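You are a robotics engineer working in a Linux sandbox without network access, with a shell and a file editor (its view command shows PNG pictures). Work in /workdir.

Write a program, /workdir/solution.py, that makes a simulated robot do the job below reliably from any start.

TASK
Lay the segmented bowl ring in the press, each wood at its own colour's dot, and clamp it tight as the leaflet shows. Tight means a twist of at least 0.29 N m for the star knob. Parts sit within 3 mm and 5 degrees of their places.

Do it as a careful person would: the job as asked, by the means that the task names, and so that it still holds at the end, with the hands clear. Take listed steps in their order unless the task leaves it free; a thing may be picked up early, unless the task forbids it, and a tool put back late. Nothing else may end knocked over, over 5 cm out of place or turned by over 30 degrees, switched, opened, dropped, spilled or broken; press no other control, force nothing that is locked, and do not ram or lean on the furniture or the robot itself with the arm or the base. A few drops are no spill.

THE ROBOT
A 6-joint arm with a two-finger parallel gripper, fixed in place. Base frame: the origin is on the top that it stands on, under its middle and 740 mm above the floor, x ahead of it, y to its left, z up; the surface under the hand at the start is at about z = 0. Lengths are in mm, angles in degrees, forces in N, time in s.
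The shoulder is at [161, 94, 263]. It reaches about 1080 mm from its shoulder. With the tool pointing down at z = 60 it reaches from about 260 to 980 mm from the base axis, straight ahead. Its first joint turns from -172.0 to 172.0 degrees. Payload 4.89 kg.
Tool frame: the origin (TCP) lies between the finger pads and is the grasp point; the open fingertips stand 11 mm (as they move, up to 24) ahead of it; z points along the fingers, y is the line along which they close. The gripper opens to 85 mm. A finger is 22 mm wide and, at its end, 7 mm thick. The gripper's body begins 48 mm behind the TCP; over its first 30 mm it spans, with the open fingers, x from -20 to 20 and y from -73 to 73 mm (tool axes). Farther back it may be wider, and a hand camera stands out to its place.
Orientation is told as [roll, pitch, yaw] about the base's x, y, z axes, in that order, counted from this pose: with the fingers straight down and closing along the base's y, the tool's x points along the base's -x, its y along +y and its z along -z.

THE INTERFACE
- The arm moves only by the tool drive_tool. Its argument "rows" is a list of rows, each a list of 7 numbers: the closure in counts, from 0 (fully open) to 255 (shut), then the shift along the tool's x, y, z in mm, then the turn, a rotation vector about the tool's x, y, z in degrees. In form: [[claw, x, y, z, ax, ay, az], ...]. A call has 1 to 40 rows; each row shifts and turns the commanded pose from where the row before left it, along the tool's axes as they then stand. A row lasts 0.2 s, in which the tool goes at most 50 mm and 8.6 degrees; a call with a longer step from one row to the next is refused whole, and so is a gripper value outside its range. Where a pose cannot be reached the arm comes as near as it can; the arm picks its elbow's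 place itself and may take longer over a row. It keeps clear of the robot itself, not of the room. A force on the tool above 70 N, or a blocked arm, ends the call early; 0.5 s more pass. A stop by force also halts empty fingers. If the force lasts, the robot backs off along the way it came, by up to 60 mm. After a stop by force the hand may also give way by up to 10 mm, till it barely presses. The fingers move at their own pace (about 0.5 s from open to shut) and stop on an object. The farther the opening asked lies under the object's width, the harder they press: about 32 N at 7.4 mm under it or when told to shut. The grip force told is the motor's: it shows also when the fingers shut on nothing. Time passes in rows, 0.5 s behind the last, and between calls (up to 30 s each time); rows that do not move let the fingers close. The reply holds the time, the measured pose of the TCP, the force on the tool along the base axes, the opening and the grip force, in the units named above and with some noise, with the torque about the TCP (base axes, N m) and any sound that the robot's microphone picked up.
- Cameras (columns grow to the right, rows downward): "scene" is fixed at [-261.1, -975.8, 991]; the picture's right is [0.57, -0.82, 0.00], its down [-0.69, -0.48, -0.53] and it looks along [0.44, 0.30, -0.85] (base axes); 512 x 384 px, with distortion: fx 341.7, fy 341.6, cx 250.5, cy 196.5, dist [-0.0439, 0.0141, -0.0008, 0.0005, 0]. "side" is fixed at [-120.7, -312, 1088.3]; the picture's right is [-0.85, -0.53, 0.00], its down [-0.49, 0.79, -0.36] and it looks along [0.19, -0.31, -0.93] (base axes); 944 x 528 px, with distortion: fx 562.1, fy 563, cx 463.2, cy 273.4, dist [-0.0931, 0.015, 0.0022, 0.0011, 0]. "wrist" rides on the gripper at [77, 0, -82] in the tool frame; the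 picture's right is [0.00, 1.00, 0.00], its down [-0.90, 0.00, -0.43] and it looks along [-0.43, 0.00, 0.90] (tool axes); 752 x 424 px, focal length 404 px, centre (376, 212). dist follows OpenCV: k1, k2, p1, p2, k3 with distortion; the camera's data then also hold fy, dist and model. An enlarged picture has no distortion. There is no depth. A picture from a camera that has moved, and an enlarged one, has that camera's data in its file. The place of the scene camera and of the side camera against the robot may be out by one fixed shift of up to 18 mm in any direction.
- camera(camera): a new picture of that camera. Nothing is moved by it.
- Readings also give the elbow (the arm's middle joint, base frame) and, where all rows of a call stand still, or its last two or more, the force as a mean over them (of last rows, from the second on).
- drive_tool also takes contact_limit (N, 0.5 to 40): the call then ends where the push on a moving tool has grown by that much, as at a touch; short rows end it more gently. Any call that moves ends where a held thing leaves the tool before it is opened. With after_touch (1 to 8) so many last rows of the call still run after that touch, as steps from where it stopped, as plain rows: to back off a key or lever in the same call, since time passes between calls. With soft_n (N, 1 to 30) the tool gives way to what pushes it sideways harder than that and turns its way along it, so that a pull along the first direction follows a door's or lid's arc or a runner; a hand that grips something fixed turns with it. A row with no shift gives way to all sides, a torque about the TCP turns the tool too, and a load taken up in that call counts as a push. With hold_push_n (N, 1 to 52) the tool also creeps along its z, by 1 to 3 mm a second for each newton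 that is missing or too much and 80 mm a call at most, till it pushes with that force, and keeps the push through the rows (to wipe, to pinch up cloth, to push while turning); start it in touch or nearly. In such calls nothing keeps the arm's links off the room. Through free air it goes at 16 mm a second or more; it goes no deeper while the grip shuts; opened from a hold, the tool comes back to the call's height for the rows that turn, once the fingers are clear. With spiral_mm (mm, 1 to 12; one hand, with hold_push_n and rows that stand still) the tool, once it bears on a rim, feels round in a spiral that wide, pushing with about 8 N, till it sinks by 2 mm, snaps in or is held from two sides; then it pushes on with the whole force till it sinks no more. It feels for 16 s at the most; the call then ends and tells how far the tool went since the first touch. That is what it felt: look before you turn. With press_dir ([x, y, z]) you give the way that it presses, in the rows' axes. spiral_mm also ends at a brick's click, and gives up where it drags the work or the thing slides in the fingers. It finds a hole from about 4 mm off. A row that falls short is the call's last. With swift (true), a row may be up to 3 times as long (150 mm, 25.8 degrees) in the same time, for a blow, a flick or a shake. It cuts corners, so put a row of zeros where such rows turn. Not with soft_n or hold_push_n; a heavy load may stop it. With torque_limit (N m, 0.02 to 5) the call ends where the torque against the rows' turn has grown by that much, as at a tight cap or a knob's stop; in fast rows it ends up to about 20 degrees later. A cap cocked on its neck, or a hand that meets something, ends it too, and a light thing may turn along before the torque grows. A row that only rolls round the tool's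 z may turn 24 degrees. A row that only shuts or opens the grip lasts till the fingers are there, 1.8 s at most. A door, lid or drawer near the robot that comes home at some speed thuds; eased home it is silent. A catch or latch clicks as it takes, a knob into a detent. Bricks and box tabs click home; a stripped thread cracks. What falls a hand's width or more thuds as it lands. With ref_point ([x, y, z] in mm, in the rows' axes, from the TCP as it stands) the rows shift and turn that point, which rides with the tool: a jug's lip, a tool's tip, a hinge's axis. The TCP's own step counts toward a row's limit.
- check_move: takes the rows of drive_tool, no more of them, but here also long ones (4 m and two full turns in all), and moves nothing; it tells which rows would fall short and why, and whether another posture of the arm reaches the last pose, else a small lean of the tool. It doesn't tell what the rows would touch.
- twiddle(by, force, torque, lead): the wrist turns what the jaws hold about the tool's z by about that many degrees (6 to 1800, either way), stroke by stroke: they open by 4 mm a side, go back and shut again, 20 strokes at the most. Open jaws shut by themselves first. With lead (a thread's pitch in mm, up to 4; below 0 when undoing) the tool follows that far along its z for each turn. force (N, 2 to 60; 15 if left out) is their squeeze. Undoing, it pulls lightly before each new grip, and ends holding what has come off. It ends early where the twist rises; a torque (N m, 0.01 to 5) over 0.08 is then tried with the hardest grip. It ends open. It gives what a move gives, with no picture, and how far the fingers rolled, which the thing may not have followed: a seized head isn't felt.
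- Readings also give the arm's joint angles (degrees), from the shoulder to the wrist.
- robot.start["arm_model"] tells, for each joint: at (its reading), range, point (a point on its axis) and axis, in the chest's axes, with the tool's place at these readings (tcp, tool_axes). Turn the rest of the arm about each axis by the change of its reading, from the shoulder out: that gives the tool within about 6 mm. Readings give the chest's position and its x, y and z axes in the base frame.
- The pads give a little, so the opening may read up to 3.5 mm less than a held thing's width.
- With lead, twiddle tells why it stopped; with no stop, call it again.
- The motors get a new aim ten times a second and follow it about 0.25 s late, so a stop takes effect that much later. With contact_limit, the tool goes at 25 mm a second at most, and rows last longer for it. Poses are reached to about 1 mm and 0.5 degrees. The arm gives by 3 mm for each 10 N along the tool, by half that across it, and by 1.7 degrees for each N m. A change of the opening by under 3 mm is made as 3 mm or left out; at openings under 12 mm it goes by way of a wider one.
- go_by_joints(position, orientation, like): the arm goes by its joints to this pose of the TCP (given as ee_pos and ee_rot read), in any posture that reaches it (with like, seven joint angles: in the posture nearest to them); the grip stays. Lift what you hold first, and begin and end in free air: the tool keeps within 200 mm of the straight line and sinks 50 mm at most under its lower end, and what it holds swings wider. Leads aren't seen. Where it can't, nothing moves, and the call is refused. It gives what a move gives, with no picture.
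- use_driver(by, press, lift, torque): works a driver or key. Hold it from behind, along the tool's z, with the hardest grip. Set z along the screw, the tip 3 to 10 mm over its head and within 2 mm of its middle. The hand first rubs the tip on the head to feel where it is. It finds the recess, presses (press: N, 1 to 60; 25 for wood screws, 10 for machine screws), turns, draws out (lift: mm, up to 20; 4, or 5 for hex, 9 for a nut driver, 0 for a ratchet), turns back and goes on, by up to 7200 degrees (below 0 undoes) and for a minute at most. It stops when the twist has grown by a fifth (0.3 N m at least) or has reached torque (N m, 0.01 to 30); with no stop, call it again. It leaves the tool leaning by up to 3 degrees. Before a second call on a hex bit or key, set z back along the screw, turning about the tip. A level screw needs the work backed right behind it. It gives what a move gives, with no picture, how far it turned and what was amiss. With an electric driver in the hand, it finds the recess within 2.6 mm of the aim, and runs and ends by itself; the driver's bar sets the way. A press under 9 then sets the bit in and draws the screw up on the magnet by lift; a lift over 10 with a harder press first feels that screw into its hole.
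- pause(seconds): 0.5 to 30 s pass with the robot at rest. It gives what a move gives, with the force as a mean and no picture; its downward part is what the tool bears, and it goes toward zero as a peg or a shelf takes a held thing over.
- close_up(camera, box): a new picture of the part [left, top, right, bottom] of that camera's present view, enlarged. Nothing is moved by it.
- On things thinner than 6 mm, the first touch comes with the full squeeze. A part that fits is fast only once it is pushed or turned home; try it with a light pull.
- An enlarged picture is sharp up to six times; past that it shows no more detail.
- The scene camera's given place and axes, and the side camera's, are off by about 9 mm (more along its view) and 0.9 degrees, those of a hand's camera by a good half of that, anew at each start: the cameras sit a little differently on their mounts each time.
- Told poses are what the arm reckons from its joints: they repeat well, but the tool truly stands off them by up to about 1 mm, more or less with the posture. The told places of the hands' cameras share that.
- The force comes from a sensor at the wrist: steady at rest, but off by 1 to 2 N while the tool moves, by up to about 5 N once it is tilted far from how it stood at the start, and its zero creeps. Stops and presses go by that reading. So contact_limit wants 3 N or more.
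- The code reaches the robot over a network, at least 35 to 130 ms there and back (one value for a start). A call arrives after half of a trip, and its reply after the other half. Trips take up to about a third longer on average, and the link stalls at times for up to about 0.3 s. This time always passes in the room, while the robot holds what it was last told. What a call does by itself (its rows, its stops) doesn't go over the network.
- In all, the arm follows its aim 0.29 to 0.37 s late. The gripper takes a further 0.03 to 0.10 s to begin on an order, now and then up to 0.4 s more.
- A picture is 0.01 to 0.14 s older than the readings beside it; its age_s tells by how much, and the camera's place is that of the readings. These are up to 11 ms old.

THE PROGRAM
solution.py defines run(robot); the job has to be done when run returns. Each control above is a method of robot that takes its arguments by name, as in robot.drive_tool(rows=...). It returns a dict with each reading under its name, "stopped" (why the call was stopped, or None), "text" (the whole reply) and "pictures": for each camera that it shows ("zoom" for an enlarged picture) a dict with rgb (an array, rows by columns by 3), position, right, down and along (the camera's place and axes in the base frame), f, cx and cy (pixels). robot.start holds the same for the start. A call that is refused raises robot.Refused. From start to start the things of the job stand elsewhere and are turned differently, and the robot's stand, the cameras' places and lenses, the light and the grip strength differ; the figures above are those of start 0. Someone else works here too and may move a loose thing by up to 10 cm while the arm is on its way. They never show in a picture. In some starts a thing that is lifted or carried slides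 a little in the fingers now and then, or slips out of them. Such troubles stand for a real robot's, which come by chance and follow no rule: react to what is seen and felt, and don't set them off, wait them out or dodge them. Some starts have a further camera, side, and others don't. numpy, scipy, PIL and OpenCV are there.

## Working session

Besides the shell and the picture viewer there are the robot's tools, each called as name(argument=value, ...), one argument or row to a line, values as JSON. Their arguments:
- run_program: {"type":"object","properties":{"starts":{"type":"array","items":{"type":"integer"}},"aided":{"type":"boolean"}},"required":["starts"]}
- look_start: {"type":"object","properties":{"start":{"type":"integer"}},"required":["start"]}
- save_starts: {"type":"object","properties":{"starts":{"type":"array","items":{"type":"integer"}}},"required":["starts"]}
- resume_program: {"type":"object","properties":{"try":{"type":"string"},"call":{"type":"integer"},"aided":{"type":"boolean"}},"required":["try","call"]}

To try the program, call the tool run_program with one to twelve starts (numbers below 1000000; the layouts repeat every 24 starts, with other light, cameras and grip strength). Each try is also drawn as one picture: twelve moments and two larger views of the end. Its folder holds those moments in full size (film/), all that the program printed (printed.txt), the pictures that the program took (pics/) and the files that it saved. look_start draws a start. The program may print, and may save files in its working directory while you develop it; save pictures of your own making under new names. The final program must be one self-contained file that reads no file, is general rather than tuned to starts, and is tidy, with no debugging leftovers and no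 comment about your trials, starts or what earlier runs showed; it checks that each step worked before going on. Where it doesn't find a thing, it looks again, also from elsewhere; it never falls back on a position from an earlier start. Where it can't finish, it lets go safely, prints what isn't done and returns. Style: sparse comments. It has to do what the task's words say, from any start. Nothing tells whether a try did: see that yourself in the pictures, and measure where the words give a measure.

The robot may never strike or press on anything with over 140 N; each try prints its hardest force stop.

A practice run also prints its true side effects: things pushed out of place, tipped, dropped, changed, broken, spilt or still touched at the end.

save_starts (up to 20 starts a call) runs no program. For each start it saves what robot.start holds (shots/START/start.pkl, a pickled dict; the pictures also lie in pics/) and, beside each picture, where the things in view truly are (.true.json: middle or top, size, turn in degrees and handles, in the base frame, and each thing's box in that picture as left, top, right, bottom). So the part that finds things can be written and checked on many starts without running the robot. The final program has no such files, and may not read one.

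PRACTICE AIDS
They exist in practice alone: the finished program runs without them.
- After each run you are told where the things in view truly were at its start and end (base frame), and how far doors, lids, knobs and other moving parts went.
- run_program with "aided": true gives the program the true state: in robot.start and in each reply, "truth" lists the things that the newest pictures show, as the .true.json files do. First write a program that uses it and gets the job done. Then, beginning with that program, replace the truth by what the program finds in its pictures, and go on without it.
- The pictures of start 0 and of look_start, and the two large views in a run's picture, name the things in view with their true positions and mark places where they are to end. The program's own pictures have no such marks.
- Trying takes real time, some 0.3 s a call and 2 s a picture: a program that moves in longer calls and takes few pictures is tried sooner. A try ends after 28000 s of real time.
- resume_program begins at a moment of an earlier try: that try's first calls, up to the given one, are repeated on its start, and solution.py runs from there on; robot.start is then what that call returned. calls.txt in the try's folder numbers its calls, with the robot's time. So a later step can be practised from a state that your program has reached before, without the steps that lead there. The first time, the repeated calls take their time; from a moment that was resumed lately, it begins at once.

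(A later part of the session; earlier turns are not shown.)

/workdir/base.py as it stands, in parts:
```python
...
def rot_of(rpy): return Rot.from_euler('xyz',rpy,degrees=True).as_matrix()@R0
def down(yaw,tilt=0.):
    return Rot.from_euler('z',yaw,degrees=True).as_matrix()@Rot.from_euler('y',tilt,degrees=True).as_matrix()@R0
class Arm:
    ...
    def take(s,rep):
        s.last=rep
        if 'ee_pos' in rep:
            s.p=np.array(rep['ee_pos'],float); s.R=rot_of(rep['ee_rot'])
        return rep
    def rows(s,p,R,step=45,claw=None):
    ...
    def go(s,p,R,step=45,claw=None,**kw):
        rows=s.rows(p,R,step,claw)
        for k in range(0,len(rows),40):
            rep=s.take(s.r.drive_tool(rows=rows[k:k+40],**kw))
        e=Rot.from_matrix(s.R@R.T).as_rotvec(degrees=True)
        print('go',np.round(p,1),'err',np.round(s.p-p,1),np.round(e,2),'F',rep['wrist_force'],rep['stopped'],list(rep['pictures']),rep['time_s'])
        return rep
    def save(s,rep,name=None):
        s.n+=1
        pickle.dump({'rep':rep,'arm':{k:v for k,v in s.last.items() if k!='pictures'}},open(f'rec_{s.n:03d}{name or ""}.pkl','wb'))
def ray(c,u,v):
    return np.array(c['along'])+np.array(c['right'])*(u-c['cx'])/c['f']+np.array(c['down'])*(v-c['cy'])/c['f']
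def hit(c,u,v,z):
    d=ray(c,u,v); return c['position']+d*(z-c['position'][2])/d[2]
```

View /workdir/tmp/a.png

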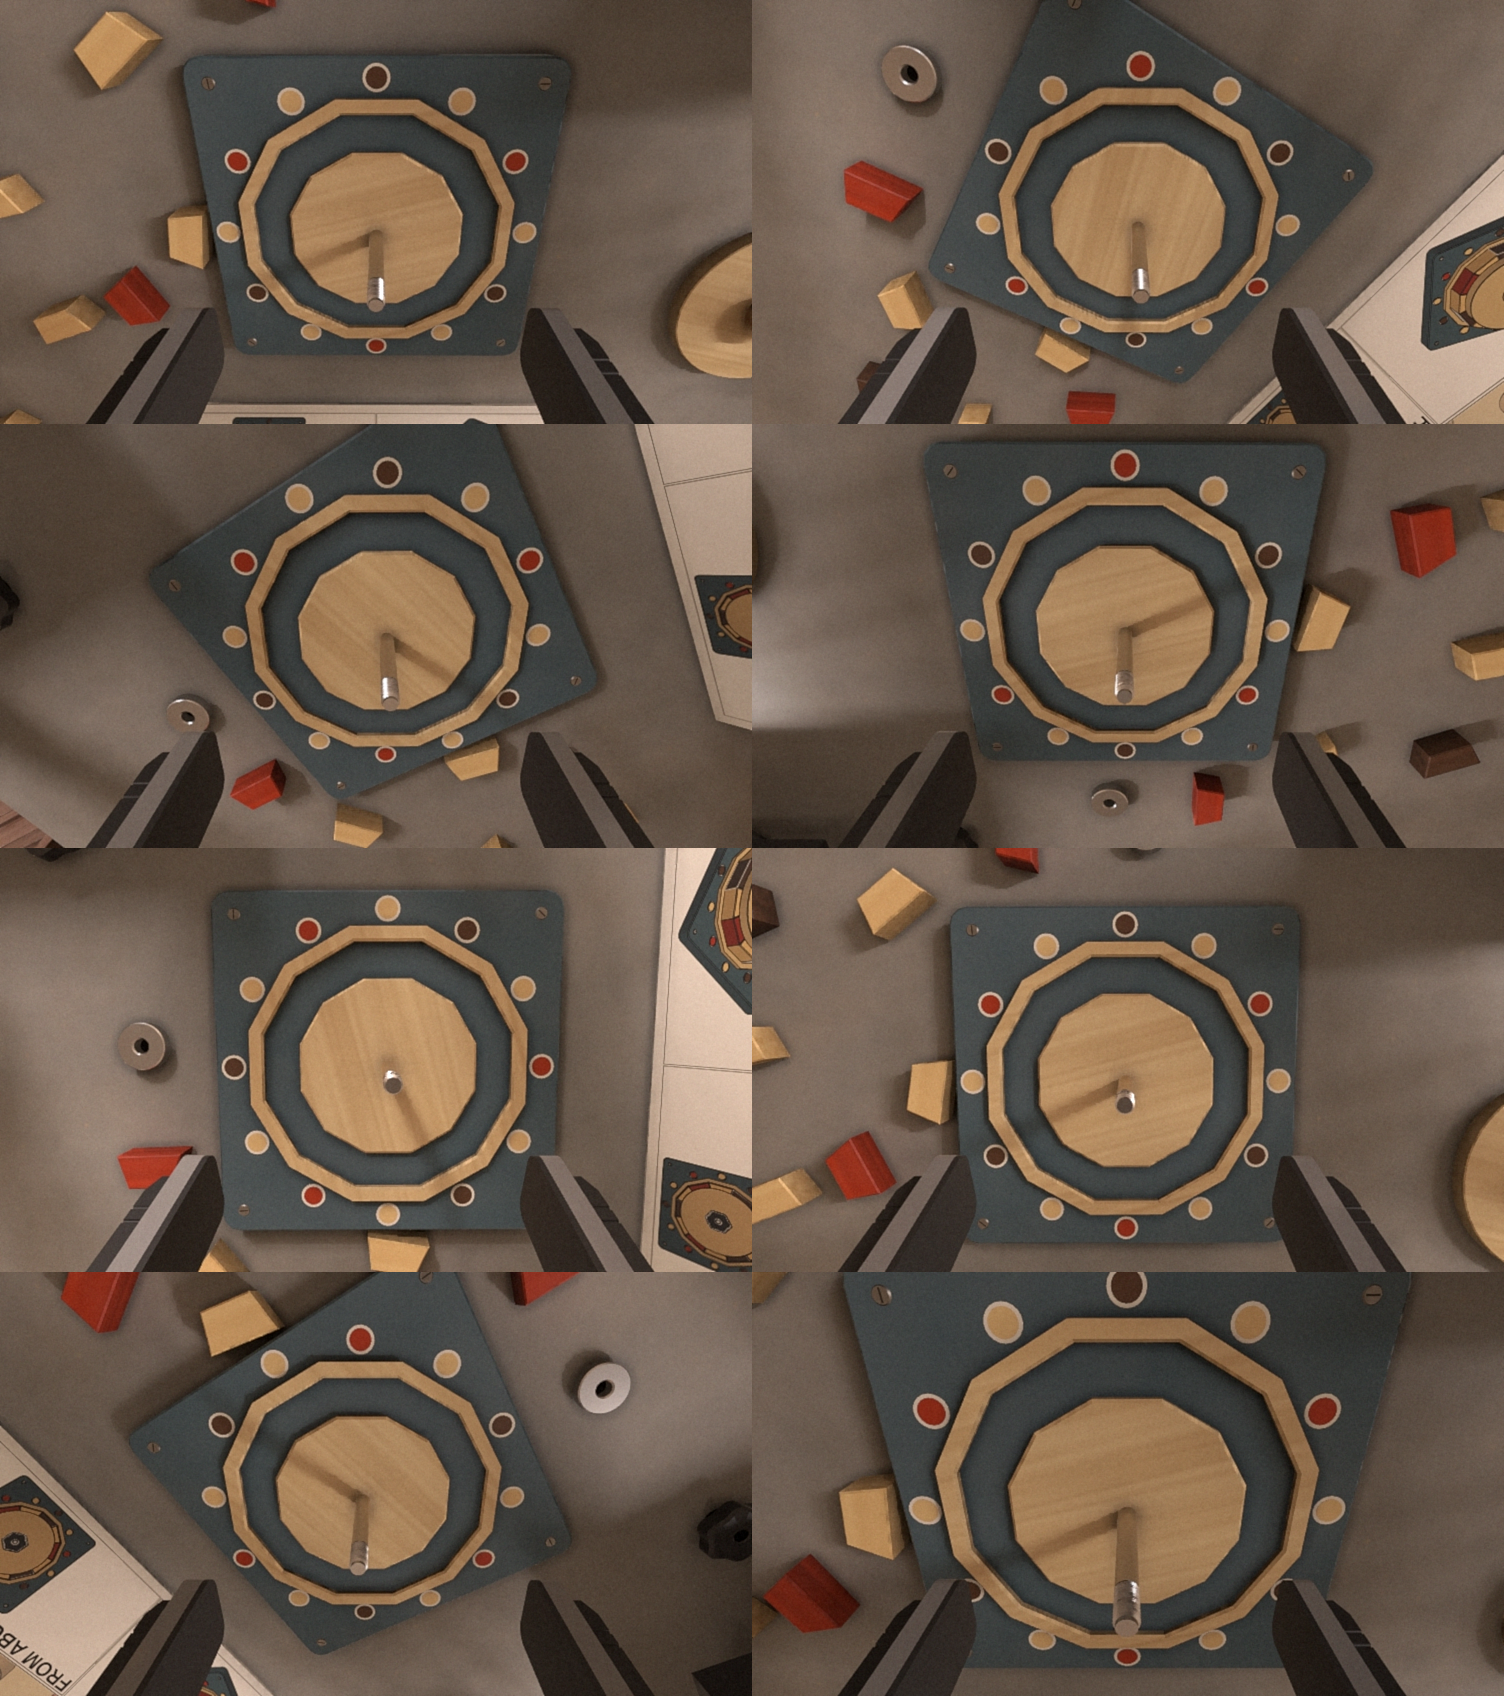

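```bash
cd /workdir && cat > tmp/cal1.py <<'E'
import sys; sys.path.insert(0,'/workdir')
from base import *
import glob, cv2
from scipy.optimize import least_squares
from scipy.ndimage import map_coordinates, gaussian_filter
recs=[pickle.load(open(f,'rb')) for f in sorted(glob.glob('runs/005_start1/rec_*.pkl'))[1:9]]
V=[]
for r in recs:
    c=r['rep']['pictures']['wrist']; a=r['arm']
    Rc=np.array([c['right'],c['down'],c['along']]).T
    R=rot_of(a['ee_rot']); p=np.array(a['ee_pos'])
    print(np.round(R.T@(c['position']-p),2), np.round(Rot.from_matrix(R.T@Rc).as_rotvec(degrees=True),2), [k for k in r['rep'] if k!='pictures'])
    u,_,vt=np.linalg.svd(Rc)
    V.append((c,u@vt,np.array(c['position'])))
def proj(v,X,e):
    c,Rc,pc=v
    Rt=Rc@Rot.from_rotvec(e[3:6],degrees=True).as_matrix(); pt=pc+Rc@e[:3]
    q=(X-pt)@Rt
    return q[...,:2]/q[...,2:]*c['f']*(1+e[6])+[c['cx'],c['cy']]
# blobs
obs=[]
for vi,v in enumerate(V):
    im=v[0]['rgb'].astype(float)
    g=im[...,0]
    m=(im[...,0]-im[...,2]>5)&(g>70)
    n,lab,st,ce=cv2.connectedComponentsWithStats(m.astype(np.uint8))
    gs=gaussian_filter(g,0.7)
    for k in range(12):
        ang=np.radians(30*k)
        X=np.array([292+107*np.cos(ang),-437+107*np.sin(ang),16])
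        t=np.linspace(0,2*np.pi,36,endpoint=False)
        circ=np.stack([np.cos(t),np.sin(t),0*t],1)
        best=None
        for dx in np.arange(-10,10.1,1):
            for dy in np.arange(-10,10.1,1):
                a=proj(v,X+[dx,dy,0]+circ*7.3,np.zeros(7)); b=proj(v,X+[dx,dy,0]+circ*9.5,np.zeros(7))
                s=np.percentile(map_coordinates(im[...,2],a.T[::-1],order=1)-map_coordinates(im[...,2],b.T[::-1],order=1),25)
                if best is None or s>best[0]: best=(s,dx,dy)
        if best[0]<10: continue
        Xc=X+[best[1],best[2],0]
        for it in range(2):
            rr=np.arange(6.8,10,0.05)
            P=proj(v,Xc+circ[:,None]*rr[None,:,None],np.zeros(7))
            prof=map_coordinates(gs,P.reshape(-1,2).T[::-1],order=3).reshape(36,-1)
            d=np.gradient(prof,axis=1); r=rr[d.argmin(1)]
            f=least_squares(lambda x:r-x[2]-circ[:,:2]@x[:2],[0,0,8],loss='cauchy',f_scale=0.15)
            Xc=Xc+[f.x[0],f.x[1],0]
        if np.mean(abs(f.fun)<0.3)>0.8: obs.append((vi,k,proj(v,Xc,np.zeros(7)),f.x[2]))
print(len(obs),np.mean([o[3] for o in obs]))
def res(x,fixf):
    e=x[:7].copy(); cx,cy,z,yaw,rad=x[7:12]
    if fixf: e[6]=0
    out=[]
    for vi,k,uv,_ in obs:
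        ang=np.radians(30*k+yaw)
        out.append(proj(V[vi],np.array([cx+rad*np.cos(ang),cy+rad*np.sin(ang),z]),e)-uv)
    return np.concatenate(out)
for fixf in (1,0):
    f=least_squares(res,[0,0,0,0,0,0,0,292,-437,16,0,107],args=(fixf,))
    J=f.jac; cov=np.linalg.pinv(J.T@J)*np.mean(f.fun**2)
    print(np.round(f.x,3),np.sqrt(np.mean(f.fun**2)),np.round(np.sqrt(np.diag(cov)),3))
    r=f.fun.reshape(-1,2)
    for vi in range(len(V)):
        s=[i for i,o in enumerate(obs) if o[0]==vi]; print(vi,len(s),r[s].mean(0).round(2),r[s].std(0).round(2))
np.save('tmp/cal1.npy',f.x)
E
python3 tmp/cal1.py
```

```text
[ 77.64  -0.44 -80.16] [-19.94 -19.87  88.4 ] ['stopped', 'text', 'taken']
[ 77.08  -0.78 -80.27] [-19.89 -19.99  88.41] ['stopped', 'text', 'taken']
[ 76.24  -0.26 -80.3 ] [-19.97 -20.02  88.4 ] ['stopped', 'text', 'taken']
[ 76.08   0.24 -80.23] [-20.06 -20.03  88.41] ['stopped', 'text', 'taken']
[ 76.2   -0.66 -80.37] [-19.86 -20.02  88.44] ['stopped', 'text', 'taken']
[ 77.07  -0.3  -80.18] [-19.9  -19.9   88.42] ['stopped', 'text', 'taken']
[ 77.16   0.29 -80.43] [-20.02 -19.87  88.43] ['stopped', 'text', 'taken']
[ 77.64  -0.26 -80.27] [-19.99 -19.94  88.43] ['stopped', 'text', 'taken']
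56 8.806656249165178
[ 9.07000e-01 -3.06100e+00  1.64600e+00  2.44000e-01  5.90000e-02
 -3.56000e-01  5.36670e+02  2.99149e+02 -4.39854e+02  1.76240e+01
  3.37000e-01  1.07903e+02] 0.12649655699675463 [0.134 0.12  0.343 0.022 0.026 0.089   nan 0.016 0.02  0.08  0.092 0.129]
0 3 [0.25 0.32] [0.02 0.01]
1 6 [0.   0.15] [0.03 0.04]
2 12 [-0.18 -0.03] [0.08 0.08]
3 11 [ 0.09 -0.09] [0.06 0.09]
4 12 [0.02 0.02] [0.05 0.07]
5 5 [-0.03 -0.03] [0.05 0.02]
6 5 [ 0.08 -0.08] [0.04 0.04]
7 2 [-0.04 -0.11] [0.19 0.01]
[ 9.06000e-01 -3.08100e+00  1.73200e+00  2.40000e-01  5.90000e-02
 -3.56000e-01  1.00000e-03  2.99139e+02 -4.39855e+02  1.76060e+01
  3.37000e-01  1.07795e+02] 0.12640388117184814 [0.134 0.129 0.403 0.024 0.026 0.089 0.002 0.029 0.02  0.092 0.092 0.294]
0 3 [0.25 0.33] [0.02 0.01]
1 6 [0.   0.15] [0.03 0.04]
2 12 [-0.18 -0.03] [0.08 0.07]
3 11 [ 0.09 -0.09] [0.06 0.09]
4 12 [0.02 0.02] [0.05 0.07]
5 5 [-0.03 -0.03] [0.05 0.02]
6 5 [ 0.08 -0.08] [0.04 0.04]
7 2 [-0.04 -0.1 ] [0.19 0.01]/workdir/tmp/cal1.py:61: RuntimeWarning: invalid value encountered in sqrt
  print(np.round(f.x,3),np.sqrt(np.mean(f.fun**2)),np.round(np.sqrt(np.diag(cov)),3))
```

```bash
cd /workdir && cat > tmp/geo1.py <<'E'
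exec(open('tmp/cal1.py').read().split('# blobs')[0])
x=np.load('tmp/cal1.npy'); e=x[:7]; C=np.array([x[7],x[8],0]); yaw=x[10]
import numpy as np
# radial profiles at z=18 on the side far from and near to the camera
for vi in (0,3,4,7):
    v=V[vi]; im=v[0]['rgb'].astype(float); g=gaussian_filter(im[...,0],0.5)
    cam=v[2]+v[1]@e[:3]
    for k in range(0,12,3):
        ang=np.radians(30*k+yaw); n=np.array([np.cos(ang),np.sin(ang),0]); t=np.array([-n[1],n[0],0])
        rr=np.arange(40,102,0.05)
        X=C+[0,0,18]+rr[:,None,None]*n+np.linspace(-10,10,15)[None,:,None]*t
        P=proj(v,X,e); prof=map_coordinates(g,P.reshape(-1,2).T[::-1],order=3).reshape(len(rr),-1).mean(1)
        d=np.gradient(prof)/0.05
        from scipy.signal import find_peaks
        pk=find_peaks(abs(d),height=6,prominence=3)[0]
        cr=(cam-C)@n
        print(vi,k,'cam r %.1f h %.1f'%(cr,cam[2]-18),[(round(float(rr[i]),2),int(d[i])) for i in pk])
E
python3 tmp/geo1.py | tail -16
```

```text
0 0 cam r -138.1 h 259.9 [(54.9, 6), (58.05, -13), (62.65, -16), (71.05, -12), (84.6, 9), (87.6, 42), (98.5, -22)]
0 3 cam r 0.6 h 259.9 [(59.65, 8), (61.3, -87), (86.2, 56), (88.4, 32), (96.85, -74), (99.25, 26)]
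0 6 cam r 138.1 h 259.9 [(58.2, -6), (60.35, -81), (85.3, 58), (86.55, 55), (94.8, -88), (99.7, 34)]
0 9 cam r -0.6 h 259.9 [(61.55, -60), (64.8, 11), (85.65, 52), (97.3, -94), (101.0, 31)]
3 0 cam r 117.6 h 260.1 [(58.1, -50), (60.05, -78), (61.45, 10), (85.15, 112), (86.5, -14), (95.3, -92), (99.55, 34)]
3 3 cam r -1.3 h 260.1 [(60.05, 11), (61.6, -91), (82.6, -7), (86.55, 52), (88.8, 37), (97.15, -78), (99.45, 26)]
3 6 cam r -117.6 h 260.1 [(41.6, 6), (48.6, -7), (60.55, 8), (62.85, -57), (85.35, -9), (87.6, 47), (90.7, 26), (98.75, -27)]
3 9 cam r 1.3 h 260.1 [(61.4, -66), (65.55, 12), (85.45, 61), (97.1, -98), (101.45, 26)]
4 0 cam r -8.9 h 281.2 [(61.55, -72), (86.5, 72), (97.1, -85), (99.5, 28)]
4 3 cam r 30.6 h 281.2 [(61.1, -95), (82.1, -9), (85.95, 89), (88.15, 34), (96.35, -96), (99.5, 37)]
4 6 cam r 8.9 h 281.2 [(61.4, -78), (86.35, 76), (88.4, 31), (96.8, -90), (99.45, 36), (101.5, -9)]
4 9 cam r -30.6 h 281.2 [(61.75, -73), (64.8, 13), (85.35, 74), (86.85, 36), (97.5, -107), (99.15, 26), (100.6, 29)]
7 0 cam r -104.3 h 189.3 [(45.85, -8), (47.75, 11), (57.95, -7), (63.05, -18), (76.5, 10), (88.55, 22), (100.35, -24)]
7 3 cam r 0.6 h 189.3 [(60.5, 15), (61.8, -116), (82.45, -6), (85.4, 15), (86.95, 69), (89.3, 40), (97.75, -95), (99.3, 27)]
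7 6 cam r 104.3 h 189.3 [(58.05, -8), (60.05, -91), (83.3, -6), (85.3, 92), (86.7, 55), (95.3, -131), (99.45, 37), (101.45, -14)]
7 9 cam r -0.6 h 189.3 [(60.75, -51), (61.85, -79), (64.65, 12), (85.45, 62), (87.1, 58), (97.85, -123), (100.8, 31)]
```

View /workdir/runs/005_start1/pics/030_zoom.png

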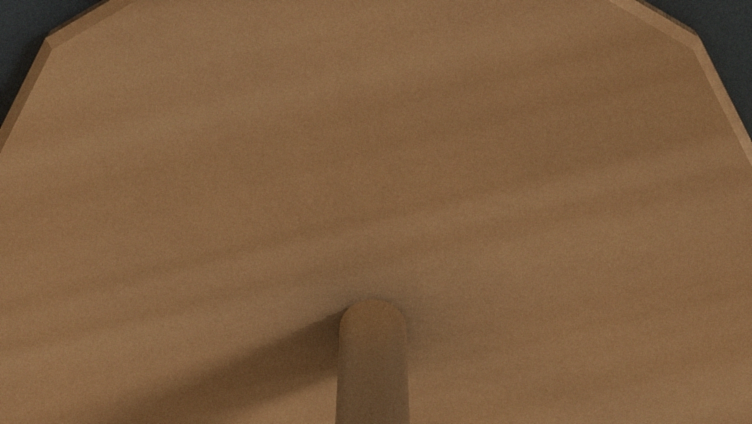

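```bash
cd /workdir && cat >> base.py <<'E'
def proj(c,X):
    q=np.array(X,float)-c['position']
    z=q@c['along']
    return np.stack([c['cx']+c['f']*(q@c['right'])/z,c['cy']+c['f']*(q@c['down'])/z],-1)
def view_pose(T,yaw,tilt,dist):
    R=down(yaw,tilt); cam=R@np.array([77,0,-80.3]); al=R@np.array([-.43,0,.9028])
    return np.array(T,float)-al*dist-cam,R
E
cat > explore2.py <<'E'
def run(robot):
    a=Arm(robot)
    def look(T,yaw,tilt,dist,size,pre=True):
        p,R=view_pose(T,yaw,tilt,dist)
        a.go([a.p[0],a.p[1],max(a.p[2],200)],a.R)
        a.go([p[0],p[1],max(p[2],200)],R)
        a.go(p,R)
        w=404*size/dist/2
        a.save(robot.close_up(camera='wrist',box=[376-w,212-w*424/752,376+w,212+w*424/752]))
    C=np.array([299.1,-439.9,0])
    look(C+[0,0,90],0,-30,230,90)
    look(C+[0,0,90],0,25,200,70)
    look(C+[72,0,18],-90,25,200,70)
    look(C+[72,0,18],0,-20,220,70)
    look([123,-425,5],0,25,200,70)
    look([123,-425,5],120,-25,220,70)
    look([72,-274,12],90,25,200,100)
    look([72,-274,12],90,-30,230,100)
    look([375,-115,16],90,-25,280,260)
    look([375,-115,16],90,25,260,90)
    look([176,-599,11],0,25,200,90)
    look([176,-599,11],0,-20,220,90)
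E
cat base.py explore2.py > solution.py
```

```text
(no output)
```

run_program(
  starts=[1],
)

```text
start 1: the program ran to its end; ended at 53 s after 48 calls; force stops 0; side effects: none; picture: runs/006_start1/film.png
truly, at the start (base frame, mm): maple segment middle [277.0, -713.0, 11.0], turned 13.0 degrees; walnut segment middle [185.0, -708.0, 11.0], turned -157.0 degrees; maple segment middle [350.0, -798.0, 11.0], turned 91.0 degrees; padauk segment middle [365.0, -635.0, 11.0], turned 115.0 degrees; maple segment middle [306.0, -579.0, 11.0], turned 80.0 degrees; walnut segment middle [282.0, -783.0, 11.0], turned -180.0 degrees; maple segment middle [385.0, -697.0, 11.0], turned 21.0 degrees; padauk segment middle [132.0, -514.0, 11.0], turned 92.0 degrees; maple segment middle [176.0, -599.0, 11.0], turned 39.0 degrees; walnut segment middle [272.0, -897.0, 11.0], turned 165.0 degrees; maple segment middle [525.0, -801.0, 11.0], turned 31.0 degrees; padauk segment middle [223.0, -790.0, 11.0], turned -18.0 degrees; pressure disc middle [375.0, -115.0, 16.0], turned 76.0 degrees; steel collar middle [123.0, -425.0, 5.0], turned -56.0 degrees; star knob middle [72.0, -274.0, 12.0], turned -127.0 degrees; green pencil middle [419.0, 35.0, 86.0], turned 90.0 degrees
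truly, at the end (base frame, mm): maple segment middle [277.0, -713.0, 11.0], turned 13.0 degrees; walnut segment middle [185.0, -708.0, 11.0], turned -157.0 degrees; maple segment middle [350.0, -798.0, 11.0], turned 91.0 degrees; padauk segment middle [365.0, -635.0, 11.0], turned 115.0 degrees; maple segment middle [306.0, -579.0, 11.0], turned 80.0 degrees; walnut segment middle [282.0, -783.0, 11.0], turned -180.0 degrees; maple segment middle [385.0, -697.0, 11.0], turned 21.0 degrees; padauk segment middle [132.0, -514.0, 11.0], turned 92.0 degrees; maple segment middle [176.0, -599.0, 11.0], turned 39.0 degrees; walnut segment middle [272.0, -897.0, 11.0], turned 165.0 degrees; maple segment middle [525.0, -801.0, 11.0], turned 31.0 degrees; padauk segment middle [223.0, -790.0, 11.0], turned -18.0 degrees; pressure disc middle [375.0, -115.0, 16.0], turned 76.0 degrees; steel collar middle [123.0, -425.0, 5.0], turned -56.0 degrees; star knob middle [72.0, -274.0, 12.0], turned -127.0 degrees
 -0.1  -0.03] F [0.6, -1.6, -0.1] None [] 17.6
go [ 314.1 -439.9  123.2] err [ 0.6 -0.2 -0.2] [ 0.09 -0.    0.03] F [0.6, -1.3, -0.1] None [] 18.7
go [ 314.7 -440.1  200. ] err [0.2 0.5 0. ] [-0.09  0.   -0.13] F [1.1, -1.2, -0.8] None [] 19.9
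go [ 157.2 -425.   200. ] err [-0.5 -0.7  0.9] [ 0.27 -0.2  -0.13] F [-0.8, 1.4, 0.2] None [] 21.8
go [ 157.2 -425.    99.7] err [-0.2  0.3  0.2] [-0.18  0.2   0.28] F [-1.4, 2.3, 0.8] None [] 23.1
go [ 157.  -424.7  200. ] err [ 0.   0.1 -0.8] [0. 0. 0.] F [-1.0, 2.5, -0.2] None [] 24.5
go [ 156.  -482.1  200. ] err [ 1.2 14.9 -0.1] [-13.75   8.37 -29.57] F [-1.3, 1.2, 0.1] None [] 27.6
go [ 156.  -482.1  104.8] err [ 2.  14.1 94.6] [-13.74   8.38 -29.67] F [-1.3, 1.6, 0.5] None [] 28.5
go [ 158. -468.  200.] err [ 0.   0.  -0.6] [0. 0. 0.] F [-1.3, 1.4, 0.5] None [] 29.5
go [  72.  -239.8  200. ] err [  83.8 -218.4   -0.6] [37.35 10.7  -5.  ] F [-1.9, 1.0, -0.1] None [] 30.4
go [  72.  -239.8  106.7] err [  81.8 -209.3   88.8] [35.79 10.19 -5.51] F [-1.3, 0.9, 0.0] None [] 31.3
go [ 153.8 -449.1  200. ] err [0.1 0.1 0.2] [-0.09  0.11  0.02] F [-1.5, 1.1, -0.4] None [] 32.3
go [  72.  -356.6  200. ] err [ 79.9 -88.6   0.1] [-18.37  11.58  -0.59] F [-1.0, 0.8, 0.0] None [] 33.2
go [  72.  -356.6  111.3] err [ 78.  -85.5  84.6] [-17.31  11.1   -0.54] F [-1.3, 0.9, 0.2] None [] 34.1
go [ 150.  -442.1  200. ] err [0.2 0.3 0.1] [0. 0. 0.] F [-1.4, 1.1, -0.4] None [] 35.1
go [ 375.  -227.2  200. ] err [ 0.9 -0.3 -0.1] [-0.4   0.27 -0.07] F [-2.7, 1.3, -0.1] None [] 37.2
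go [ 375.  -227.2  154. ] err [-0.1  0.6  0.3] [ 0.3  -0.18 -0.08] F [-1.8, 0.9, 0.2] None [] 38.3
go [ 374.9 -226.6  200. ] err [ 0.3 -0.4  0.3] [-0.1  -0.09 -0.04] F [-1.3, 1.3, 0.0] None [] 39.5
go [375.  -81.3 200. ] err [ 0.6 -0.   0.3] [-0.   -0.36 -0.13] F [1.2, -1.0, -0.4] None [] 41.4
go [375.  -81.3 170.7] err [-0.6 -0.3 -0.2] [ 0.1   0.36 -0.17] F [1.5, -1.0, 0.5] None [] 42.6
go [374.4 -81.6 200. ] err [-0.5  0.1 -0.7] [0.1 0.  0.1] F [0.6, -1.2, -0.7] None [] 43.6
go [ 210.2 -599.   200. ] err [ 1.7 -0.2  1.3] [-0.   0.2  0.3] F [-1.3, 2.0, 0.3] None [] 46.9
go [ 210.2 -599.   105.7] err [ 1.3 -0.3  0. ] [ 0.18 -0.1  -0.08] F [-1.2, 2.0, 0.3] None [] 48.2
go [ 211.5 -599.3  200. ] err [-0.6  1.1  0.2] [-0.18 -0.1   0.08] F [-1.4, 2.0, -0.5] None [] 49.6
go [ 119. -599.  200.] err [0.1 0.  0. ] [-0.19  0.3  -0.07] F [0.6, -1.2, -0.3] None [] 51.5
go [ 119.  -599.   116.2] err [ 1.   0.2 -0.3] [ 0.28 -0.2   0.  ] F [0.9, -1.9, 0.1] None [] 52.6
```

```bash
cd /workdir && cat > tmp/sheet.py <<'E'
import cv2,numpy as np,glob,sys
out,cols=sys.argv[1],int(sys.argv[2]); sc=float(sys.argv[3]); f=sys.argv[4:]
ims=[]
for x in f:
    im=cv2.imread(x); im=cv2.resize(im,None,fx=sc,fy=sc,interpolation=cv2.INTER_AREA if sc<1 else cv2.INTER_CUBIC)
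    cv2.putText(im,x.split('/')[-1][:-4],(4,14),0,0.5,(0,255,255),1); ims.append(im)
H=max(i.shape[0] for i in ims); W=max(i.shape[1] for i in ims)
ims=[np.pad(i,((0,H-i.shape[0]),(0,W-i.shape[1]),(0,0))) for i in ims]
while len(ims)%cols: ims.append(ims[0]*0)
cv2.imwrite(out,np.vstack([np.hstack(ims[i:i+cols]) for i in range(0,len(ims),cols)]))
E
python3 tmp/sheet.py tmp/a.png 2 1 $(ls runs/006_start1/pics/*zoom.png | sed -n '1,5p;9,12p')
```

```text
(no output)
```

View /workdir/tmp/a.png

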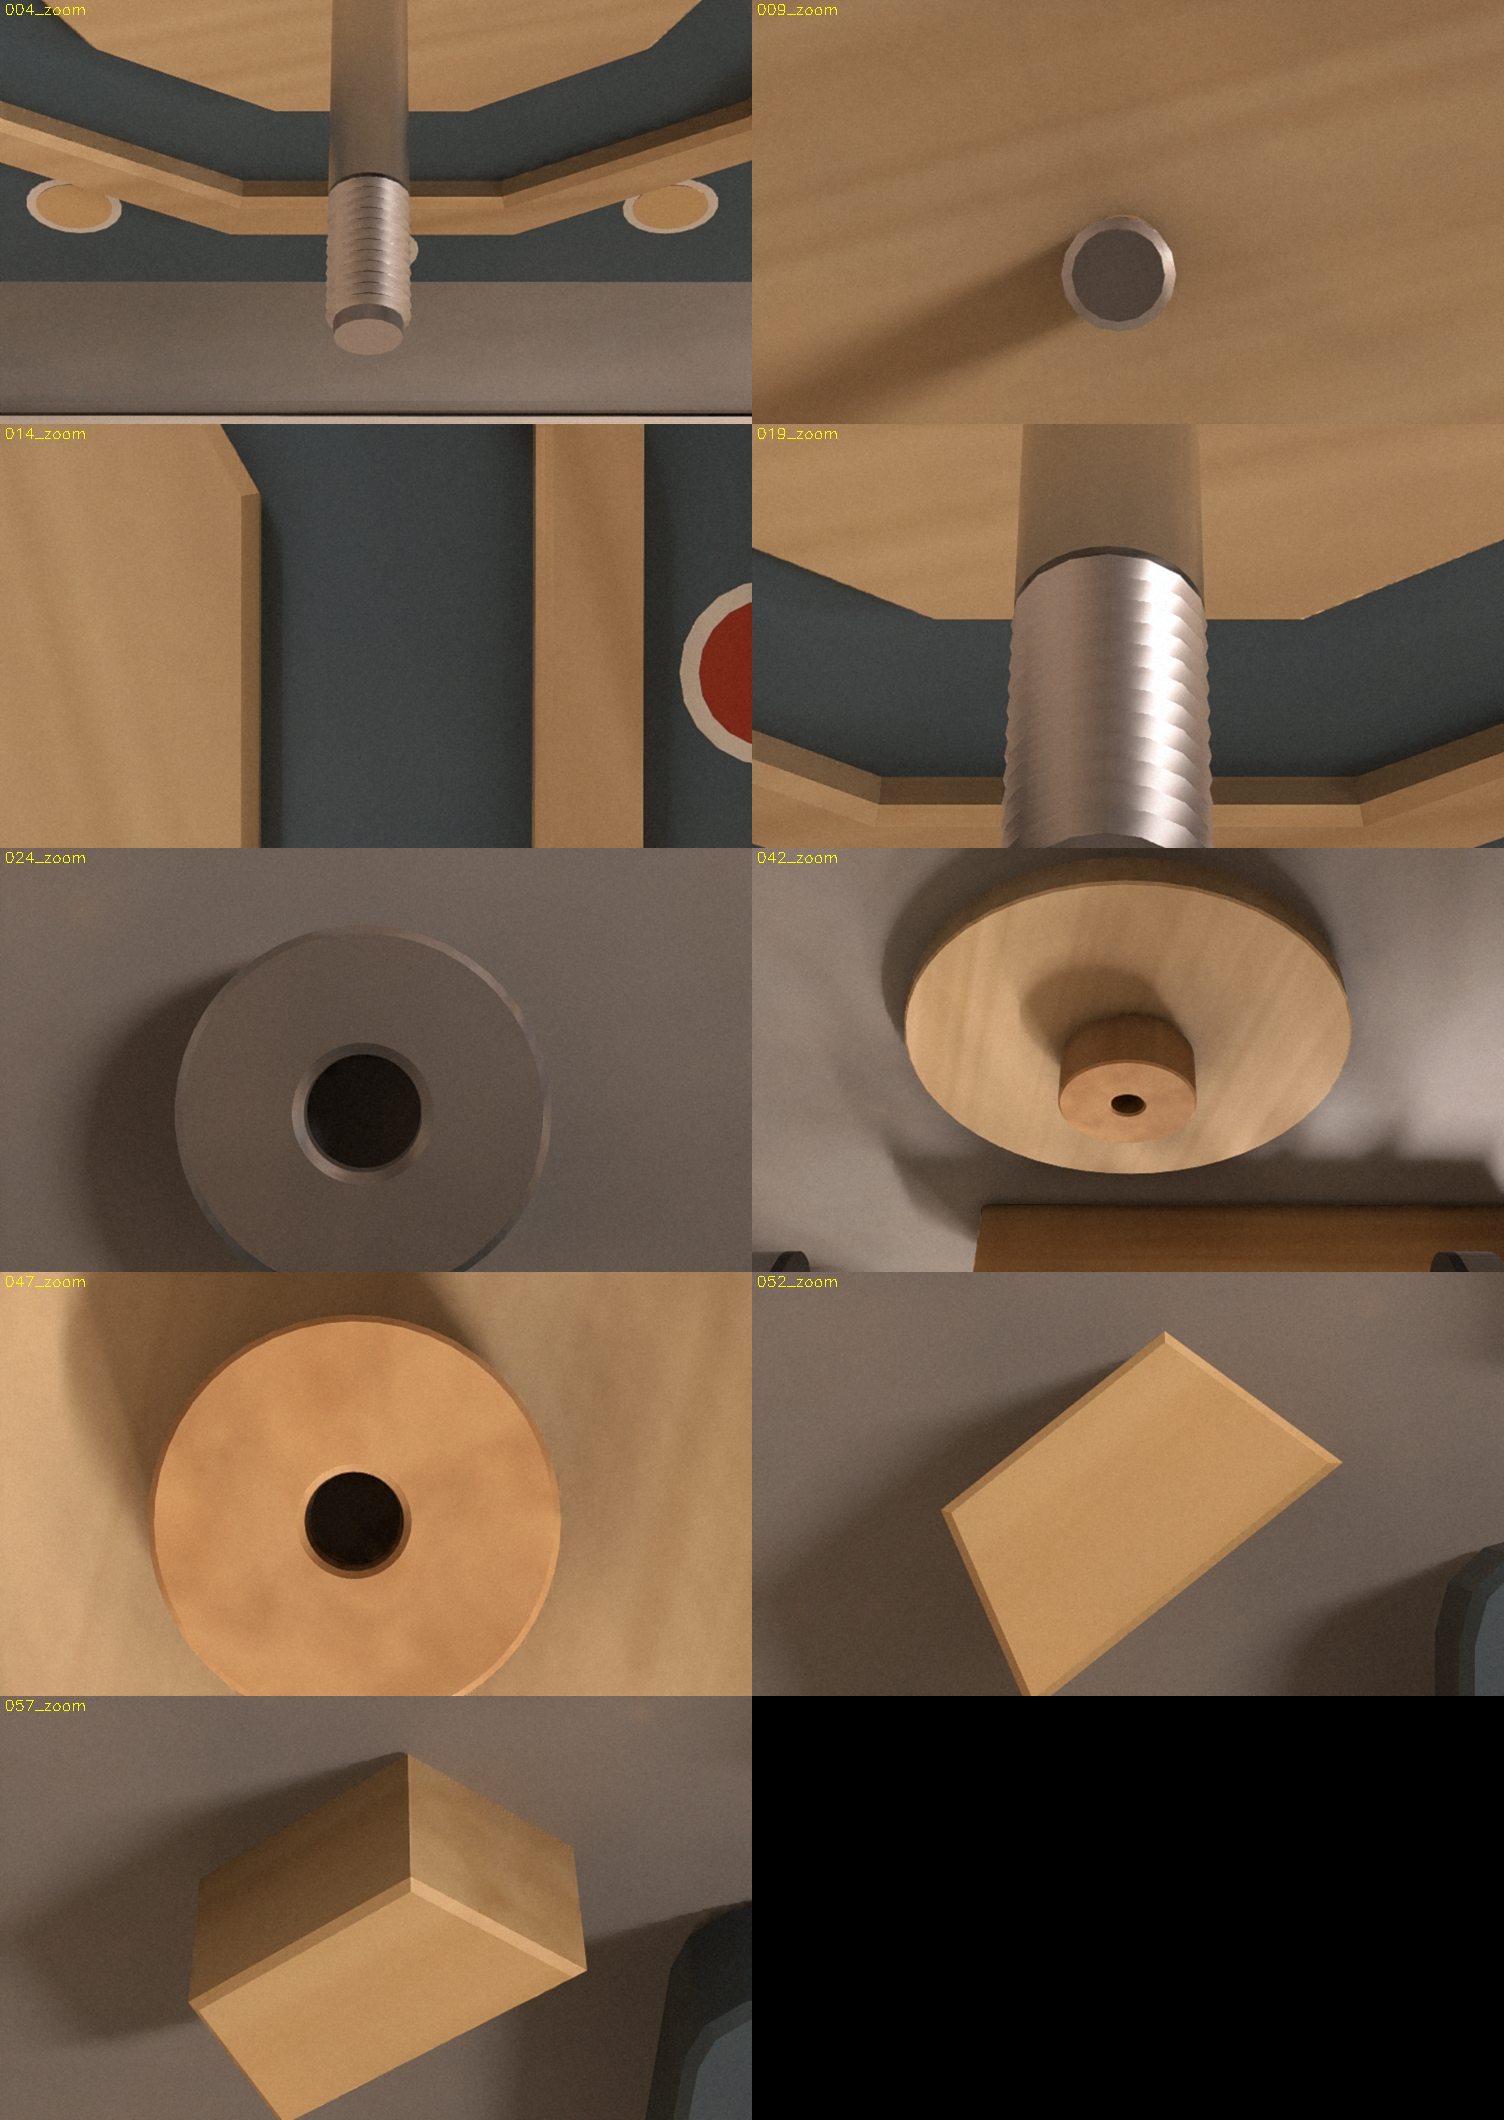

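```bash
cd /workdir && cat > tmp/meas.py <<'E'
import sys; sys.path.insert(0,'/workdir')
from base import *
import glob
x=np.load('tmp/cal1.npy'); e=x[:7]
recs=[pickle.load(open(f,'rb')) for f in sorted(glob.glob('runs/006_start1/rec_*.pkl'))]
def cam(i):
    c=dict(recs[i]['rep']['pictures']['zoom'])
    Rc=np.array([c['right'],c['down'],c['along']]).T
    Rt=Rc@Rot.from_rotvec(e[3:6],degrees=True).as_matrix(); c['position']=c['position']+Rc@e[:3]
    c['right'],c['down'],c['along']=Rt.T
    return c
def tri(*obs):
    A=0;b=0
    for c,u,v in obs:
        d=ray(c,u,v); d/=np.linalg.norm(d); M=np.eye(3)-np.outer(d,d); A=A+M; b=b+M@c['position']
    return np.linalg.solve(A,b)
c0,c1,c2,c3,c4=[cam(i) for i in range(5)]
top=tri((c0,368,336),(c1,366,275)); print('rod top',top)
print('top dia',np.linalg.norm(hit(c1,320,275,top[2])-hit(c1,412,275,top[2])),'rod dia',np.linalg.norm(hit(c1,310,273,top[2]-1)-hit(c1,423,273,top[2]-1)))
def zat(c,u,v,xy):
    d=ray(c,u,v); t=((xy-c['position'][:2])@d[:2])/(d[:2]@d[:2]); return c['position']+d*t
print('thread start',zat(c0,369,175,top[:2]+[-5,0]))
C=np.array([x[7],x[8]])
print('cam2',c2['position'][:2]-C)
for u,z in((241,23),(260,22),(533,18),(536,22),(555,24),(644,23),(680,18),(699,18)): print(u,z,hit(c2,u,235,z)[:2]-C)
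print('fence wall', [zat(c3,200,v-424,C+[85.3,0])[2] for v in (776,804)], 'chamfer top', hit(c3,200,826-424,24)[:2]-C, hit(c3,200,826-424,23)[:2]-C)
print('boss far edge', [hit(c3,200,619-424,z)[:2]-C for z in (21,22,23,24)])
print('collar',[np.linalg.norm(hit(c4,a,265,z)-hit(c4,b,265,z)) for a,b,z in((175,551,9),(292,434,10),(304,423,9),(307,421,0))],hit(c4,363,265,10))
c=cam(9); print('hub',[np.linalg.norm(hit(c,a,250,z)-hit(c,b,250,z)) for a,b,z in((148,561,31),(297,411,32),(304,404,31))],hit(c,354,250,32))
c=cam(8); hub=hit(c,376,257,32); print(hub, 'disc top near edge', zat(c,376,36,hub[:2]+[0,-75]), 'hub foot',zat(c,376,165,hub[:2]+[0,-22]))
c=cam(10); P=[hit(c,u,v,21) for u,v in((413,60),(591,191),(189,238))]; print(np.array(P), np.linalg.norm(P[0]-P[2]),np.linalg.norm(P[0]-P[1]))
Q=hit(c,279,423,21); d=(Q-P[1])/np.linalg.norm(Q-P[1]); print('depth',np.cross(d,P[0]-P[1]),np.cross(d,P[2]-P[1]),'along',d@(P[0]-P[1]),d@(P[2]-P[1]))
print(hit(c,413,72,22)-P[0])
E
python3 tmp/meas.py
```

```text
rod top [ 300.00594561 -439.89910438  100.88711321]
top dia 8.022832729913747 rod dia 9.906789230473832
thread start [ 295.00608118 -439.85415779   81.33257559]
cam2 [71.75906903  3.22401423]
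241 23 [59.38293107  0.47412525]
260 22 [61.03129918  0.47257697]
533 18 [85.92231735  0.60258107]
536 22 [85.90555913  0.65772777]
555 24 [87.45351865  0.69688569]
644 23 [95.5128513   0.74305723]
680 18 [99.44070474  0.70320478]
699 18 [101.18777623   0.71620906]
fence wall [np.float64(18.96390476480036), np.float64(22.462917467851724)] chamfer top [ 85.23294697 -15.49520247] [ 86.41672025 -15.60613852]
boss far edge [array([ 60.58402144, -14.4791696 ]), array([ 59.59105981, -14.37736023]), array([ 58.59809817, -14.27555087]), array([ 57.60513653, -14.1737415 ])]
collar [np.float64(34.11837426428994), np.float64(12.818935629262908), np.float64(10.79809436142431), np.float64(10.822665811034694)] [ 122.98290758 -425.5446391    10.        ]
hub [np.float64(46.146015427843814), np.float64(12.68508450198365), np.float64(11.173315503914159)] [ 374.0228392  -114.42520066   32.        ]
[ 373.66704322 -116.04173795   32.        ] disc top near edge [ 373.97230618 -191.04362592   11.86835288] hub foot [ 373.85730281 -138.04248007   11.01643923]
[[ 156.2986904  -593.95182788   21.        ]
 [ 171.0056131  -573.78963829   21.        ]
 [ 176.47928927 -619.15637315   21.        ]] 32.28816614201804 24.956110766432307
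depth [  0.          -0.         -23.85908399] [  0.           0.         -22.82070159] along 7.317894227452131 39.58935894191172
[ 1.43325015 -0.02111571  1.        ]
```

```bash
cd /workdir && cat > explore3.py <<'E'
import time
def run(robot):
    a=Arm(robot)
    cp,cR=a.p.copy(),a.R.copy()
    def drive(rows,tag,**kw):
        nonlocal cp,cR
        for r in rows:
            cp=cp+cR@np.array(r[1:4]); cR=cR@Rot.from_rotvec(r[4:],degrees=True).as_matrix()
        t=time.time()
        rep=a.take(robot.drive_tool(rows=rows,**kw))
        print(tag,np.round(a.p-cp,1),np.round(Rot.from_matrix(a.R@cR.T).as_rotvec(degrees=True),2),rep['wrist_force'],rep['torque'],rep['grip_width'],rep['gripper_force'],rep['stopped'],rep['time_s'],round(time.time()-t,2))
        return rep
    drive(a.rows([200,-440,200],down(0)),'big')
    Z=[0,0,0,0,0,0,0]
    for i in range(4): drive([Z],'zero')
    for i in range(2): drive([Z]*4,'zero4')
    for i in range(3):
        rep=a.take(robot.pause(seconds=0.5)); print('pause',np.round(a.p-cp,1),rep['ee_rot'])
    for i in range(4): drive([[0,0.3,0,0,0,0,0]],'x.3')
    for i in range(4): drive([[0,0,0,2,0,0,0]],'z2')
    for i in range(3):
        drive([[0,0,0,30,0,0,0]],'down'); drive([[0,0,0,-30,0,0,0]],'up')
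    for i in range(3):
        drive([[0,0,0,30,0,0,0]],'down cl',contact_limit=8); drive([[0,0,0,-30,0,0,0]],'up cl',contact_limit=8)
    for i in range(2):
        drive([[0,0,0,30,0,0,0],Z,Z],'down z'); drive([[0,0,0,-30,0,0,0],Z,Z],'up z')
    for c in (50,100,130,150,170,185,200,220,255,170,160,150,0):
        drive([[c,0,0,0,0,0,0]],f'claw {c}')
        if c in (150,185,255): a.save(robot.camera(camera='wrist'))
    r=robot.check_move(rows=[[0,0,-600,150,0,0,0]]); print(r)
    r=robot.check_move(rows=[[0,0,-100,0,0,0,0]]); print(r)
    r=robot.check_move(rows=[[0,0,0,0,0,0,-150]]); print(r)
    # touch the table with closed, half open and open fingers
    for c in (255,183,150,100,0):
        a.go([60,-600,45],down(0),claw=c)
        rep=a.take(robot.drive_tool(rows=[[c,0,0,2,0,0,0]]*20,contact_limit=4)); print(c,rep['text'])
        rep=a.take(robot.drive_tool(rows=[[c,0,0,0,0,0,0]]*3)); print(rep['ee_pos'],rep['wrist_force'])
        rep=a.take(robot.drive_tool(rows=[[c,0,0,1,0,0,0]]+[[c,0,0,0,0,0,0]]*2)); print(rep['ee_pos'],rep['wrist_force'])
        rep=a.take(robot.drive_tool(rows=[[c,0,0,-20,0,0,0]])); print(rep['ee_pos'],rep['wrist_force'])
E
cat base.py explore3.py > solution.py
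```

```text
(no output)
```

run_program(
  starts=[1],
)

```text
start 1: the program ran to its end; ended at 100 s after 79 calls; force stops 0; side effects: none; picture: runs/007_start1/film.png
truly, at the start (base frame, mm): maple segment middle [277.0, -713.0, 11.0], turned 13.0 degrees; walnut segment middle [185.0, -708.0, 11.0], turned -157.0 degrees; maple segment middle [350.0, -798.0, 11.0], turned 91.0 degrees; padauk segment middle [365.0, -635.0, 11.0], turned 115.0 degrees; maple segment middle [306.0, -579.0, 11.0], turned 80.0 degrees; walnut segment middle [282.0, -783.0, 11.0], turned -180.0 degrees; maple segment middle [385.0, -697.0, 11.0], turned 21.0 degrees; padauk segment middle [132.0, -514.0, 11.0], turned 92.0 degrees; maple segment middle [176.0, -599.0, 11.0], turned 39.0 degrees; walnut segment middle [272.0, -897.0, 11.0], turned 165.0 degrees; maple segment middle [525.0, -801.0, 11.0], turned 31.0 degrees; padauk segment middle [223.0, -790.0, 11.0], turned -18.0 degrees; pressure disc middle [375.0, -115.0, 16.0], turned 76.0 degrees; steel collar middle [123.0, -425.0, 5.0], turned -56.0 degrees; star knob middle [72.0, -274.0, 12.0], turned -127.0 degrees; green pencil middle [419.0, 35.0, 86.0], turned 90.0 degrees
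truly, at the end (base frame, mm): maple segment middle [277.0, -713.0, 11.0], turned 13.0 degrees; walnut segment middle [185.0, -708.0, 11.0], turned -157.0 degrees; maple segment middle [350.0, -798.0, 11.0], turned 91.0 degrees; padauk segment middle [365.0, -635.0, 11.0], turned 115.0 degrees; maple segment middle [306.0, -579.0, 11.0], turned 80.0 degrees; walnut segment middle [282.0, -783.0, 11.0], turned -180.0 degrees; maple segment middle [385.0, -697.0, 11.0], turned 21.0 degrees; padauk segment middle [132.0, -514.0, 11.0], turned 92.0 degrees; maple segment middle [176.0, -599.0, 11.0], turned 39.0 degrees; walnut segment middle [272.0, -897.0, 11.0], turned 165.0 degrees; maple segment middle [525.0, -801.0, 11.0], turned 31.0 degrees; padauk segment middle [223.0, -790.0, 11.0], turned -18.0 degrees; pressure disc middle [375.0, -115.0, 16.0], turned 76.0 degrees; steel collar middle [123.0, -425.0, 5.0], turned -56.0 degrees; star knob middle [72.0, -274.0, 12.0], turned -127.0 degrees
ed; the commanded pose now lies on the row's line, as far along as the tool got
[60.3, -599.5, 23.9] [-0.2, 0.5, 1.0]
[60.3, -599.6, 23.9] [-0.3, 1.0, 3.0]
[60.2, -599.5, 42.7] [-0.1, -0.1, -1.1]
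go [  60 -600   45] err [ 0.4 -0.9 -0.1] [-0.2 -0.2  0.1] F [0.4, 0.0, -0.4] None [] 75.4
150 time_s: 78.6
ee_pos: [59.9, -600.9, 23.1]
ee_rot: [-0.2, -0.2, 0.1]
wrist_force: [-0.9, 0.1, 1.3]
torque: [0.05, -0.11, -0.02]
grip_width: 35.4
gripper_force: 0.7
joint angles: [-103.0, 39.3, 0.0, 107.3, 146.7, 89.8, -103.1]
elbow: [6.1, -264.1, 591.9]
joints allow a turn about the tool's z of: [270.0, -70.0]
chest position: [-0.1, -0.0, 263.0]
chest axes: [[1.0, 0.0, 0.0], [0.0, 1.0, 0.0], [0.0, 0.0, 1.0]]
stopped in row 13: the force on the tool changed by as much as was asked; the commanded pose now lies on the row's line, as far along as the tool got
[59.9, -600.9, 23.1] [-0.8, 0.0, 1.0]
[59.9, -601.0, 23.0] [-0.2, 0.0, 3.2]
[60.0, -600.3, 41.5] [0.3, -0.3, -1.0]
go [  60 -600   45] err [-0.3 -0.7  0.7] [ 0.1  0.1 -0.5] F [-0.1, 0.1, -0.4] None [] 83.0
100 time_s: 86.6
ee_pos: [60.0, -600.7, 20.5]
ee_rot: [0.1, 0.1, -0.5]
wrist_force: [0.3, -0.1, 1.1]
torque: [0.03, 0.05, 0.0]
grip_width: 52.0
gripper_force: 0.1
joint angles: [-102.9, 39.6, 0.0, 107.1, 146.6, 90.1, -102.4]
elbow: [7.0, -265.9, 589.9]
joints allow a turn about the tool's z of: [270.0, -70.0]
chest position: [-0.1, -0.0, 263.0]
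chest axes: [[1.0, 0.0, 0.0], [0.0, 1.0, 0.0], [0.0, 0.0, 1.0]]
stopped in row 15: the force on the tool changed by as much as was asked; the commanded pose now lies on the row's line, as far along as the tool got
[60.0, -600.7, 20.5] [0.4, -0.1, 0.4]
[60.0, -600.7, 20.4] [0.3, 0.0, 3.0]
[60.0, -600.3, 39.5] [-0.6, -0.5, -0.7]
go [  60 -600   45] err [ 0.2 -0.3 -0.2] [ 0.1  0.1 -0. ] F [-0.3, -0.4, -0.7] None [] 91.8
0 time_s: 96.3
ee_pos: [59.8, -600.1, 10.9]
ee_rot: [0.1, 0.1, 0.0]
wrist_force: [-0.2, 0.1, 1.2]
torque: [-0.01, -0.05, 0.0]
grip_width: 85.3
gripper_force: 0.8
joint angles: [-102.9, 40.7, 0.0, 107.2, 147.9, 90.1, -102.9]
elbow: [5.1, -272.0, 585.0]
joints allow a turn about the tool's z of: [270.0, -70.0]
chest position: [-0.1, -0.0, 263.0]
chest axes: [[1.0, 0.0, 0.0], [0.0, 1.0, 0.0], [0.0, 0.0, 1.0]]
stopped in row 20: the force on the tool changed by as much as was asked; the commanded pose now lies on the row's line, as far along as the tool got
[59.8, -600.1, 10.9] [0.1, -0.4, 0.8]
[59.7, -600.2, 10.8] [-0.1, 0.0, 3.1]
[60.3, -599.4, 29.5] [0.1, -0.3, -0.1]
```

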